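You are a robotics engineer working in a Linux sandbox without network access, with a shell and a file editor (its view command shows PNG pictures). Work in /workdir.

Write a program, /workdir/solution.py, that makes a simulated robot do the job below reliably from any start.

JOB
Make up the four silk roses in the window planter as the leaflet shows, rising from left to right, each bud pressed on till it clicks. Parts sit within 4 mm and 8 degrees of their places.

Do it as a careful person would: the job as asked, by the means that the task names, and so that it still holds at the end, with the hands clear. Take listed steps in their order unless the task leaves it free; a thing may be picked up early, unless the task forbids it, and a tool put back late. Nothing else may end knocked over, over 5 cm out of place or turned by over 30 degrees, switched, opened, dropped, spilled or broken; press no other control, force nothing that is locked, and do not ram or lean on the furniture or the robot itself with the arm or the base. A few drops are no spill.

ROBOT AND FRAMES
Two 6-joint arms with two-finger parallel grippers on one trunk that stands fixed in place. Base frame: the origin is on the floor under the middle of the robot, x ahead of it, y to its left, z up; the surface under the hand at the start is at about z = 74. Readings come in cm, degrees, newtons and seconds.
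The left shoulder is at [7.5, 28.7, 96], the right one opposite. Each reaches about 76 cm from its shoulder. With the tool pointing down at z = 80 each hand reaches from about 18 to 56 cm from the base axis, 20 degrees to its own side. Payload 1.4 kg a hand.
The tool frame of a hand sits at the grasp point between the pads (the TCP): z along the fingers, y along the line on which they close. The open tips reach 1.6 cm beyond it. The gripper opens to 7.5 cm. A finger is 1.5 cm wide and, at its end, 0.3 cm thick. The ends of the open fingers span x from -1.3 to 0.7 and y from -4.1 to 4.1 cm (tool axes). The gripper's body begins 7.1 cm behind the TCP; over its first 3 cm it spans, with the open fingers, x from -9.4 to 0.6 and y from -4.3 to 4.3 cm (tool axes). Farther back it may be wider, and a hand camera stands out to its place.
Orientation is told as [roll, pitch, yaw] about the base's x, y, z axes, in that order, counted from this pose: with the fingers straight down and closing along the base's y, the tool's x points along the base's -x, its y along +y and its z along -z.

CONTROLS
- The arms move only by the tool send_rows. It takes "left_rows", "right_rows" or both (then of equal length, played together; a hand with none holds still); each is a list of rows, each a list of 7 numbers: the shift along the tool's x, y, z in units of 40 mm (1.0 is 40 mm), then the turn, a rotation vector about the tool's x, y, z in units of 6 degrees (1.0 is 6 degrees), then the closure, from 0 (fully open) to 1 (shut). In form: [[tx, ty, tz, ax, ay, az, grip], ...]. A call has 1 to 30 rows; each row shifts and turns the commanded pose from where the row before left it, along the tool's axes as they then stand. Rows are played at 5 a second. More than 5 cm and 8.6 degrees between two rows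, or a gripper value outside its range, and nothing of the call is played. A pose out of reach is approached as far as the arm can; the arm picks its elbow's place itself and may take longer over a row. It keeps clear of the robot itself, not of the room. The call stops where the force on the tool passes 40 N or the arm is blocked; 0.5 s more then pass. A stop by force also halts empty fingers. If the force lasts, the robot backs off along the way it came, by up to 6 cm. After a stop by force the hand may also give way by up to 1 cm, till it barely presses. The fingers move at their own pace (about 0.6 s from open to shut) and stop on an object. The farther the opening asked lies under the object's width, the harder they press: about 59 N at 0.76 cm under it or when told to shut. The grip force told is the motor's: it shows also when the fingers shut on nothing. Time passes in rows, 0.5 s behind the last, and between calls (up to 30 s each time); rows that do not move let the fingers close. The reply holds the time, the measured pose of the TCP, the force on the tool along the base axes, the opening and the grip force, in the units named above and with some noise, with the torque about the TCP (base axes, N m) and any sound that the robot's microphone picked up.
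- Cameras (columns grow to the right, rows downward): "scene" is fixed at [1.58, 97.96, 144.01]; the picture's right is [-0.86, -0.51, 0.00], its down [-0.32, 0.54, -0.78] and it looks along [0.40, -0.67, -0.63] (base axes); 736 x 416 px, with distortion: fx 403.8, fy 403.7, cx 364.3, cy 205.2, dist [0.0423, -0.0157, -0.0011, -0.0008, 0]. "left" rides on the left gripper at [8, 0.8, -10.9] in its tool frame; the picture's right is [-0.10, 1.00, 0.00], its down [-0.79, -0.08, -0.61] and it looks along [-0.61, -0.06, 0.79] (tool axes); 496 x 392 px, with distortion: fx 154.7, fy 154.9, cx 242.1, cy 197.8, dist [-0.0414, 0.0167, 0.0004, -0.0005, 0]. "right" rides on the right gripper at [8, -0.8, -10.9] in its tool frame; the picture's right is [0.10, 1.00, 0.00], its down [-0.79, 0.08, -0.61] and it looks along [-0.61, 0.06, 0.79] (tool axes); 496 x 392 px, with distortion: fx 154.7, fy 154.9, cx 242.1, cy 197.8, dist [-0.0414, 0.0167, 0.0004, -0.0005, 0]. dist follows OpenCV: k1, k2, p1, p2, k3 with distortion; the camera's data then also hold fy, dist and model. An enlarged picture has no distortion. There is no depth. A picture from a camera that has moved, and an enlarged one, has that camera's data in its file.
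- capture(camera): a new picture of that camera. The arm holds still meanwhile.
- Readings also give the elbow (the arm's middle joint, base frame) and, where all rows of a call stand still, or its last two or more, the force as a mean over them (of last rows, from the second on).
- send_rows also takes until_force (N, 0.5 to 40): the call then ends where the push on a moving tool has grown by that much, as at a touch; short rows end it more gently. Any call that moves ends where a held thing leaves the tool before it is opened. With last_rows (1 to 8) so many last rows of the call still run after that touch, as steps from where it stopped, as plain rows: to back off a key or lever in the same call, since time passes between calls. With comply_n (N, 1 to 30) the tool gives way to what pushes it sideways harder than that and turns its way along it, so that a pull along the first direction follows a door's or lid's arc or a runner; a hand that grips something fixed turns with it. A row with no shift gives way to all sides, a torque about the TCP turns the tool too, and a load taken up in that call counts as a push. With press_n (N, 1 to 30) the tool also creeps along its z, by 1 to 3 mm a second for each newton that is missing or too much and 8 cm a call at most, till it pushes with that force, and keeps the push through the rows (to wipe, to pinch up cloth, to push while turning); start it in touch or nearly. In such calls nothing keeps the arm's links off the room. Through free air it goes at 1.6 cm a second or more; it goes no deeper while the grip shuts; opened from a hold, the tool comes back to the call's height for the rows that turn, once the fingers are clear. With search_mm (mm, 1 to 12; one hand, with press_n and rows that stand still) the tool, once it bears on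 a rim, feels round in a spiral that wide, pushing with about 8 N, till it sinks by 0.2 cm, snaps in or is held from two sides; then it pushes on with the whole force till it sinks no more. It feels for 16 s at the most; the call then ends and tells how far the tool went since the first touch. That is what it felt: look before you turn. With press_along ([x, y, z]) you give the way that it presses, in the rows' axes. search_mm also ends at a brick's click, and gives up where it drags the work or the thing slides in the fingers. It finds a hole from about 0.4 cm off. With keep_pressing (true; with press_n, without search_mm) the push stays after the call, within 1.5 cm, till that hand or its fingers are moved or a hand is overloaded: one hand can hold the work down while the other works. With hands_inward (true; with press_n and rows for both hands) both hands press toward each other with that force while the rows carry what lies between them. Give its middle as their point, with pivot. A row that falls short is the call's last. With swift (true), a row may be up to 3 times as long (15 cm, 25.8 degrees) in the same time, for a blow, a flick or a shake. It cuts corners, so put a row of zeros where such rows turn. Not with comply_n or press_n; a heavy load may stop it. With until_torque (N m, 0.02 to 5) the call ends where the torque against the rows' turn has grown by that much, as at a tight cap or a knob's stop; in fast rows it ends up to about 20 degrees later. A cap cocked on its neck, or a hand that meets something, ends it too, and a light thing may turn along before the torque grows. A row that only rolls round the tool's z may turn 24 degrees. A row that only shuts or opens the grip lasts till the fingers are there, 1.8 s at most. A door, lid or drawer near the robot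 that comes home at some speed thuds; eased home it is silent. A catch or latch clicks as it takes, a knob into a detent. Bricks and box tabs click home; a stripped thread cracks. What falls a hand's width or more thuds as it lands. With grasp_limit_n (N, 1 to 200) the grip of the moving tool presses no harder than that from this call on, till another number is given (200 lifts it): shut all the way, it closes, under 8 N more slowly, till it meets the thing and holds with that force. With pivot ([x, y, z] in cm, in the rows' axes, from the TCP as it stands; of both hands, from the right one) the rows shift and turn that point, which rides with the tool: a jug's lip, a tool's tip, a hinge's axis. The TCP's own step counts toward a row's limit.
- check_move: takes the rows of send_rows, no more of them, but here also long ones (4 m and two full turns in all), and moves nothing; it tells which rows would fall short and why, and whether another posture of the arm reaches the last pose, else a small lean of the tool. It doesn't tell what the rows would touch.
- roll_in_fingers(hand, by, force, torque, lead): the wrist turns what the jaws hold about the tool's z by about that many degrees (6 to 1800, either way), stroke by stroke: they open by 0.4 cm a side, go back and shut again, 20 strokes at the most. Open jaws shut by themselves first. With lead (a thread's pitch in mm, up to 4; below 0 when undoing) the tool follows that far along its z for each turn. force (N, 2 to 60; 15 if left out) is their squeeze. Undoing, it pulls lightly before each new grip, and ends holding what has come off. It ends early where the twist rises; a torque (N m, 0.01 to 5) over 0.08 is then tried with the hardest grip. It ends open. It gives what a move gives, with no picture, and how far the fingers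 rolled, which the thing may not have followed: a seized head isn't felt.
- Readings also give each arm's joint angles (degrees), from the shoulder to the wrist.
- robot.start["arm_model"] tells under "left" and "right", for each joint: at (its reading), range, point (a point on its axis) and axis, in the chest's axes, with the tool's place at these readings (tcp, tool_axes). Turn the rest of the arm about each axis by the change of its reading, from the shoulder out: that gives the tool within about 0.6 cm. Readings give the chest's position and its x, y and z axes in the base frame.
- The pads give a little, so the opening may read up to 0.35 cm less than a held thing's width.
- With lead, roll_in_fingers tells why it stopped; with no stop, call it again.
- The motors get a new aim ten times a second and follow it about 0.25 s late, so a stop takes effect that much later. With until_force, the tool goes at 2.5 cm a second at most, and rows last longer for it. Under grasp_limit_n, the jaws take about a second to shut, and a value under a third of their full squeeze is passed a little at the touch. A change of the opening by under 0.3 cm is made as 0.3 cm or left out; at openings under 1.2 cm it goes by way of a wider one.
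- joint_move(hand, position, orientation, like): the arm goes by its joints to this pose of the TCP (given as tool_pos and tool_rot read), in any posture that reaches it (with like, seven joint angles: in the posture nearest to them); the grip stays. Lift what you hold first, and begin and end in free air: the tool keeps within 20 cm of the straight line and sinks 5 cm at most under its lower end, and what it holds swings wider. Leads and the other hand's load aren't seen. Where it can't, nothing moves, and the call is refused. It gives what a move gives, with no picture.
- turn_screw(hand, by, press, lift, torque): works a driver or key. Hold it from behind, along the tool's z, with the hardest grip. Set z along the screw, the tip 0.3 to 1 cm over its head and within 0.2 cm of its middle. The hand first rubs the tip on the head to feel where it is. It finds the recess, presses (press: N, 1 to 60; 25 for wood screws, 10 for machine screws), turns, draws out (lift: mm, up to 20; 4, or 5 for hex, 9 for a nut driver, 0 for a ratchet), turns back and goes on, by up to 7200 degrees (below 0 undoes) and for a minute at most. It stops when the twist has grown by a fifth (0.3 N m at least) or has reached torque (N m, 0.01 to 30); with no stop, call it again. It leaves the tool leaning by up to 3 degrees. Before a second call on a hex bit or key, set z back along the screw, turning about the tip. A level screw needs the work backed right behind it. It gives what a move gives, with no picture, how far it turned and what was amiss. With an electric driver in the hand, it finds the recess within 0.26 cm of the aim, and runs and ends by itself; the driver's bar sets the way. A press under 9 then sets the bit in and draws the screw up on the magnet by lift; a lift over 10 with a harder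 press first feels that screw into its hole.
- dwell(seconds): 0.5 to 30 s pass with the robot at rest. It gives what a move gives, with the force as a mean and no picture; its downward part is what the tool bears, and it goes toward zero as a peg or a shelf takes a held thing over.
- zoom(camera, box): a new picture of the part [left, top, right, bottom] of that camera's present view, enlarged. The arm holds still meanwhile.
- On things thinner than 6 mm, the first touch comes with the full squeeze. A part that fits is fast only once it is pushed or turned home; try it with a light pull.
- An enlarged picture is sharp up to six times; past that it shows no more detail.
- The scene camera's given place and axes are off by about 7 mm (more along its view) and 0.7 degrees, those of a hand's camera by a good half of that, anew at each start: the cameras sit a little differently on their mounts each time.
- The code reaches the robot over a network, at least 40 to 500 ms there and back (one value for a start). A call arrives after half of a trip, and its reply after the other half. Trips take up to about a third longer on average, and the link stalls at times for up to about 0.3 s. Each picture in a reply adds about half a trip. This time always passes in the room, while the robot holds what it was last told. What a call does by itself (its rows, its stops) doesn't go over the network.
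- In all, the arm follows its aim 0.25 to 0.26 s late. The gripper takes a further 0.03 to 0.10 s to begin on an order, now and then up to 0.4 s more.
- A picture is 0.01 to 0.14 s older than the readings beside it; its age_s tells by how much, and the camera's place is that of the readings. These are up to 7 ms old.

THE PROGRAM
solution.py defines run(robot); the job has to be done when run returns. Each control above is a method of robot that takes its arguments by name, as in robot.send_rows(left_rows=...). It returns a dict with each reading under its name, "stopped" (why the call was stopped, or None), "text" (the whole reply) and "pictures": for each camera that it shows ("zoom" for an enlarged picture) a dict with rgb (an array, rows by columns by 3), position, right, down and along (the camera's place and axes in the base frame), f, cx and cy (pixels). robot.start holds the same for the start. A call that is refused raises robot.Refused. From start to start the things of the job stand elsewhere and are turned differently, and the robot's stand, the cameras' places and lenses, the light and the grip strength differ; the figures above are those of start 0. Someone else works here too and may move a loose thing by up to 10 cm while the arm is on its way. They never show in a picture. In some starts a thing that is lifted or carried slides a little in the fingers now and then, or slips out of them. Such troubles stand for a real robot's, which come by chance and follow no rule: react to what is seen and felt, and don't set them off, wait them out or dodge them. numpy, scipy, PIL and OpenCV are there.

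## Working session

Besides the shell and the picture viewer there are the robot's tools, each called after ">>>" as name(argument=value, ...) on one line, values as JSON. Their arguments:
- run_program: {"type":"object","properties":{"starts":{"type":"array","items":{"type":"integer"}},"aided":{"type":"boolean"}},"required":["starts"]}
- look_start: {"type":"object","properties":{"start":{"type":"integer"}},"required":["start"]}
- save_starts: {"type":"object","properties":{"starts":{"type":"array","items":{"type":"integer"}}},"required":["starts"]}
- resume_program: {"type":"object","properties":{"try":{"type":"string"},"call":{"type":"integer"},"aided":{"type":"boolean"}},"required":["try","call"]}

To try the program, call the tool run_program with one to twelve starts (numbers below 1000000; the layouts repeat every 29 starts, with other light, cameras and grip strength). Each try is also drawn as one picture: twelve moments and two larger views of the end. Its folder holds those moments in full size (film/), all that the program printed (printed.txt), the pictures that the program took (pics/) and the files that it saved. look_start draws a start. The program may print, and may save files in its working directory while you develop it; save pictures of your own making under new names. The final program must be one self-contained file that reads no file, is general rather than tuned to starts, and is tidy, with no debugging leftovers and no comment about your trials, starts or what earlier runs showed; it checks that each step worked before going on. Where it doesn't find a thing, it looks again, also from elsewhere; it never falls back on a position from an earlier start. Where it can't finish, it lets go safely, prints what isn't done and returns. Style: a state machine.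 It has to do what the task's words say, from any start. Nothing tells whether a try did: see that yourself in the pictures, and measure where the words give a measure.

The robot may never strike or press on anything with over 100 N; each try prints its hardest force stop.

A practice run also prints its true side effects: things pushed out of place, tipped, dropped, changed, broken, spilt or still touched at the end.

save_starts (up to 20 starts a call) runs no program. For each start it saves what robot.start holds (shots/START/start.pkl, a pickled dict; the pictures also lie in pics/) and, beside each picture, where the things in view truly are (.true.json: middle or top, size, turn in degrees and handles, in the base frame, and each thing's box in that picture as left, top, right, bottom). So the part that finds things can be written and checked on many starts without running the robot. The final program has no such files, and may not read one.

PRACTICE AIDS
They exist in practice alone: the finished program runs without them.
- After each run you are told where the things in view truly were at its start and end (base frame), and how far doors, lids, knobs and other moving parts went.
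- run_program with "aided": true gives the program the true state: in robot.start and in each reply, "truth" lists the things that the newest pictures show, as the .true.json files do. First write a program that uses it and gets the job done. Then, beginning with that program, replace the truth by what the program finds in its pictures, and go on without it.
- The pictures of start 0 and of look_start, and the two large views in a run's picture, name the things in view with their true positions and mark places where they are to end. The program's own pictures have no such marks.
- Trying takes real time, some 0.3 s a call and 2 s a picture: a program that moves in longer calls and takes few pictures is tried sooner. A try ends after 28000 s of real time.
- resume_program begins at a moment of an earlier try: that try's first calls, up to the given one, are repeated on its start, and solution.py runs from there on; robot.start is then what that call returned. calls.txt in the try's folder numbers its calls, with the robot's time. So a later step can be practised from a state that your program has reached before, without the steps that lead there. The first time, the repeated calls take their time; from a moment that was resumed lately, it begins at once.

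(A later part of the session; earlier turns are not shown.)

View /workdir/pics/m1.png

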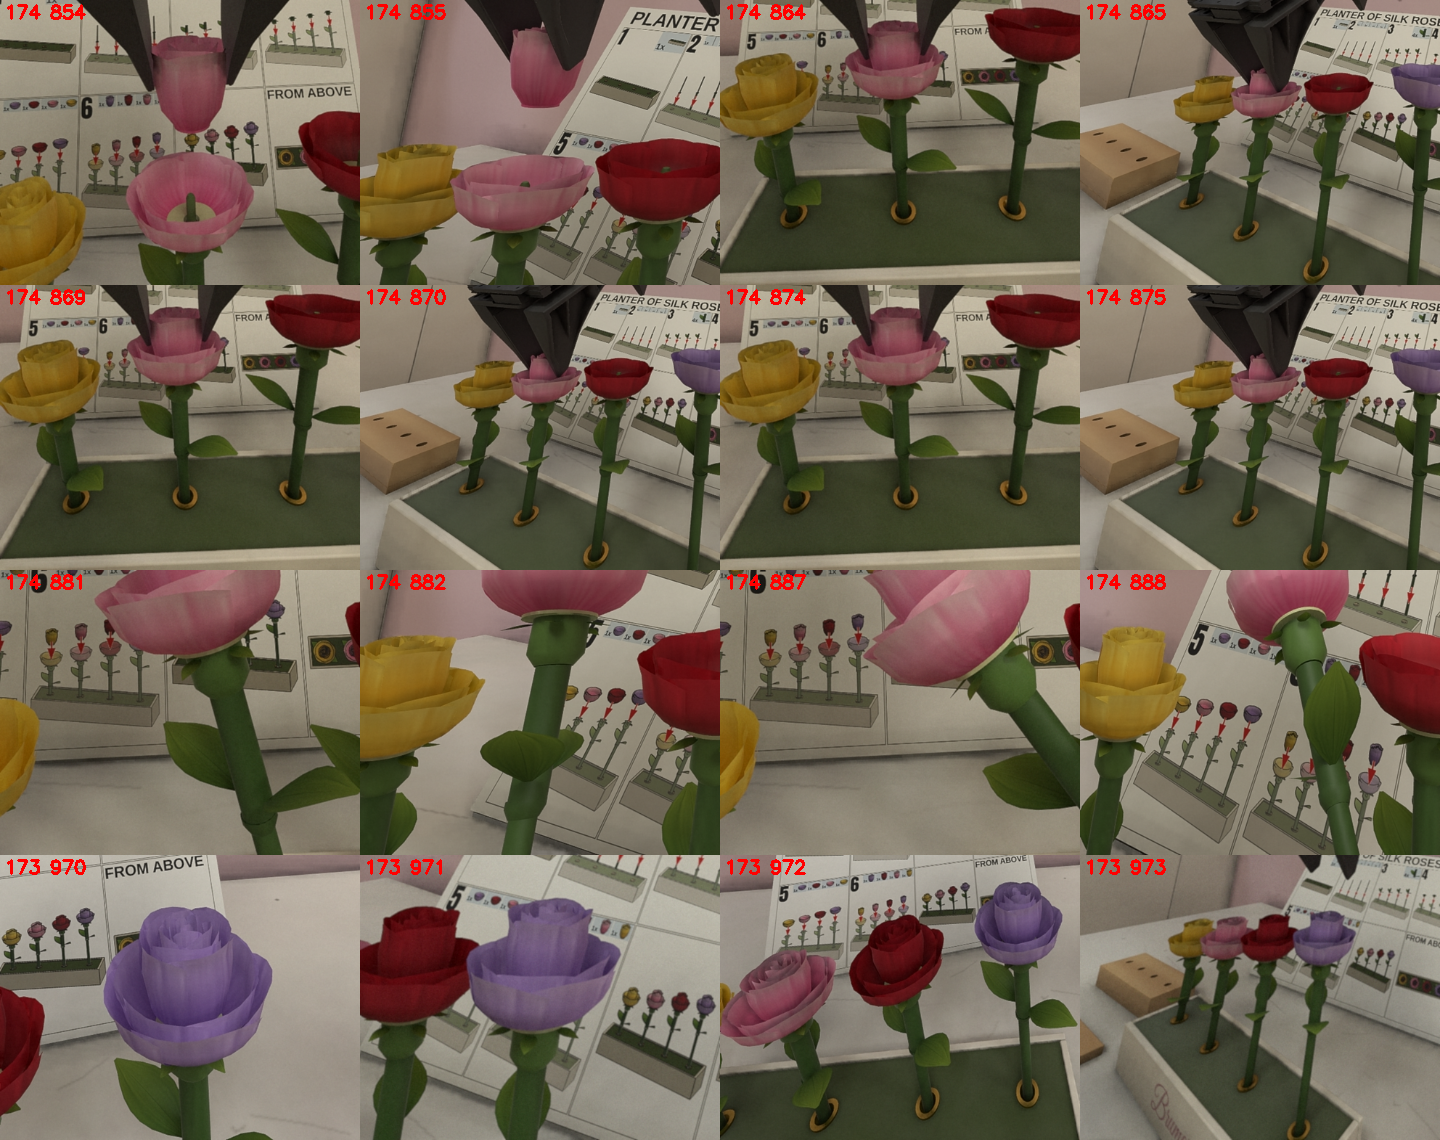

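```bash
cd /workdir && md5sum solution.py dev/final_036.py runs/036_start175/solution.py && python -m py_compile solution.py && grep -c "#DEV" solution.py
```

```text
f7ac03a15df42011dad762342fdd0042  solution.py
f7ac03a15df42011dad762342fdd0042  dev/final_036.py
f7ac03a15df42011dad762342fdd0042  runs/036_start175/solution.py
0
```

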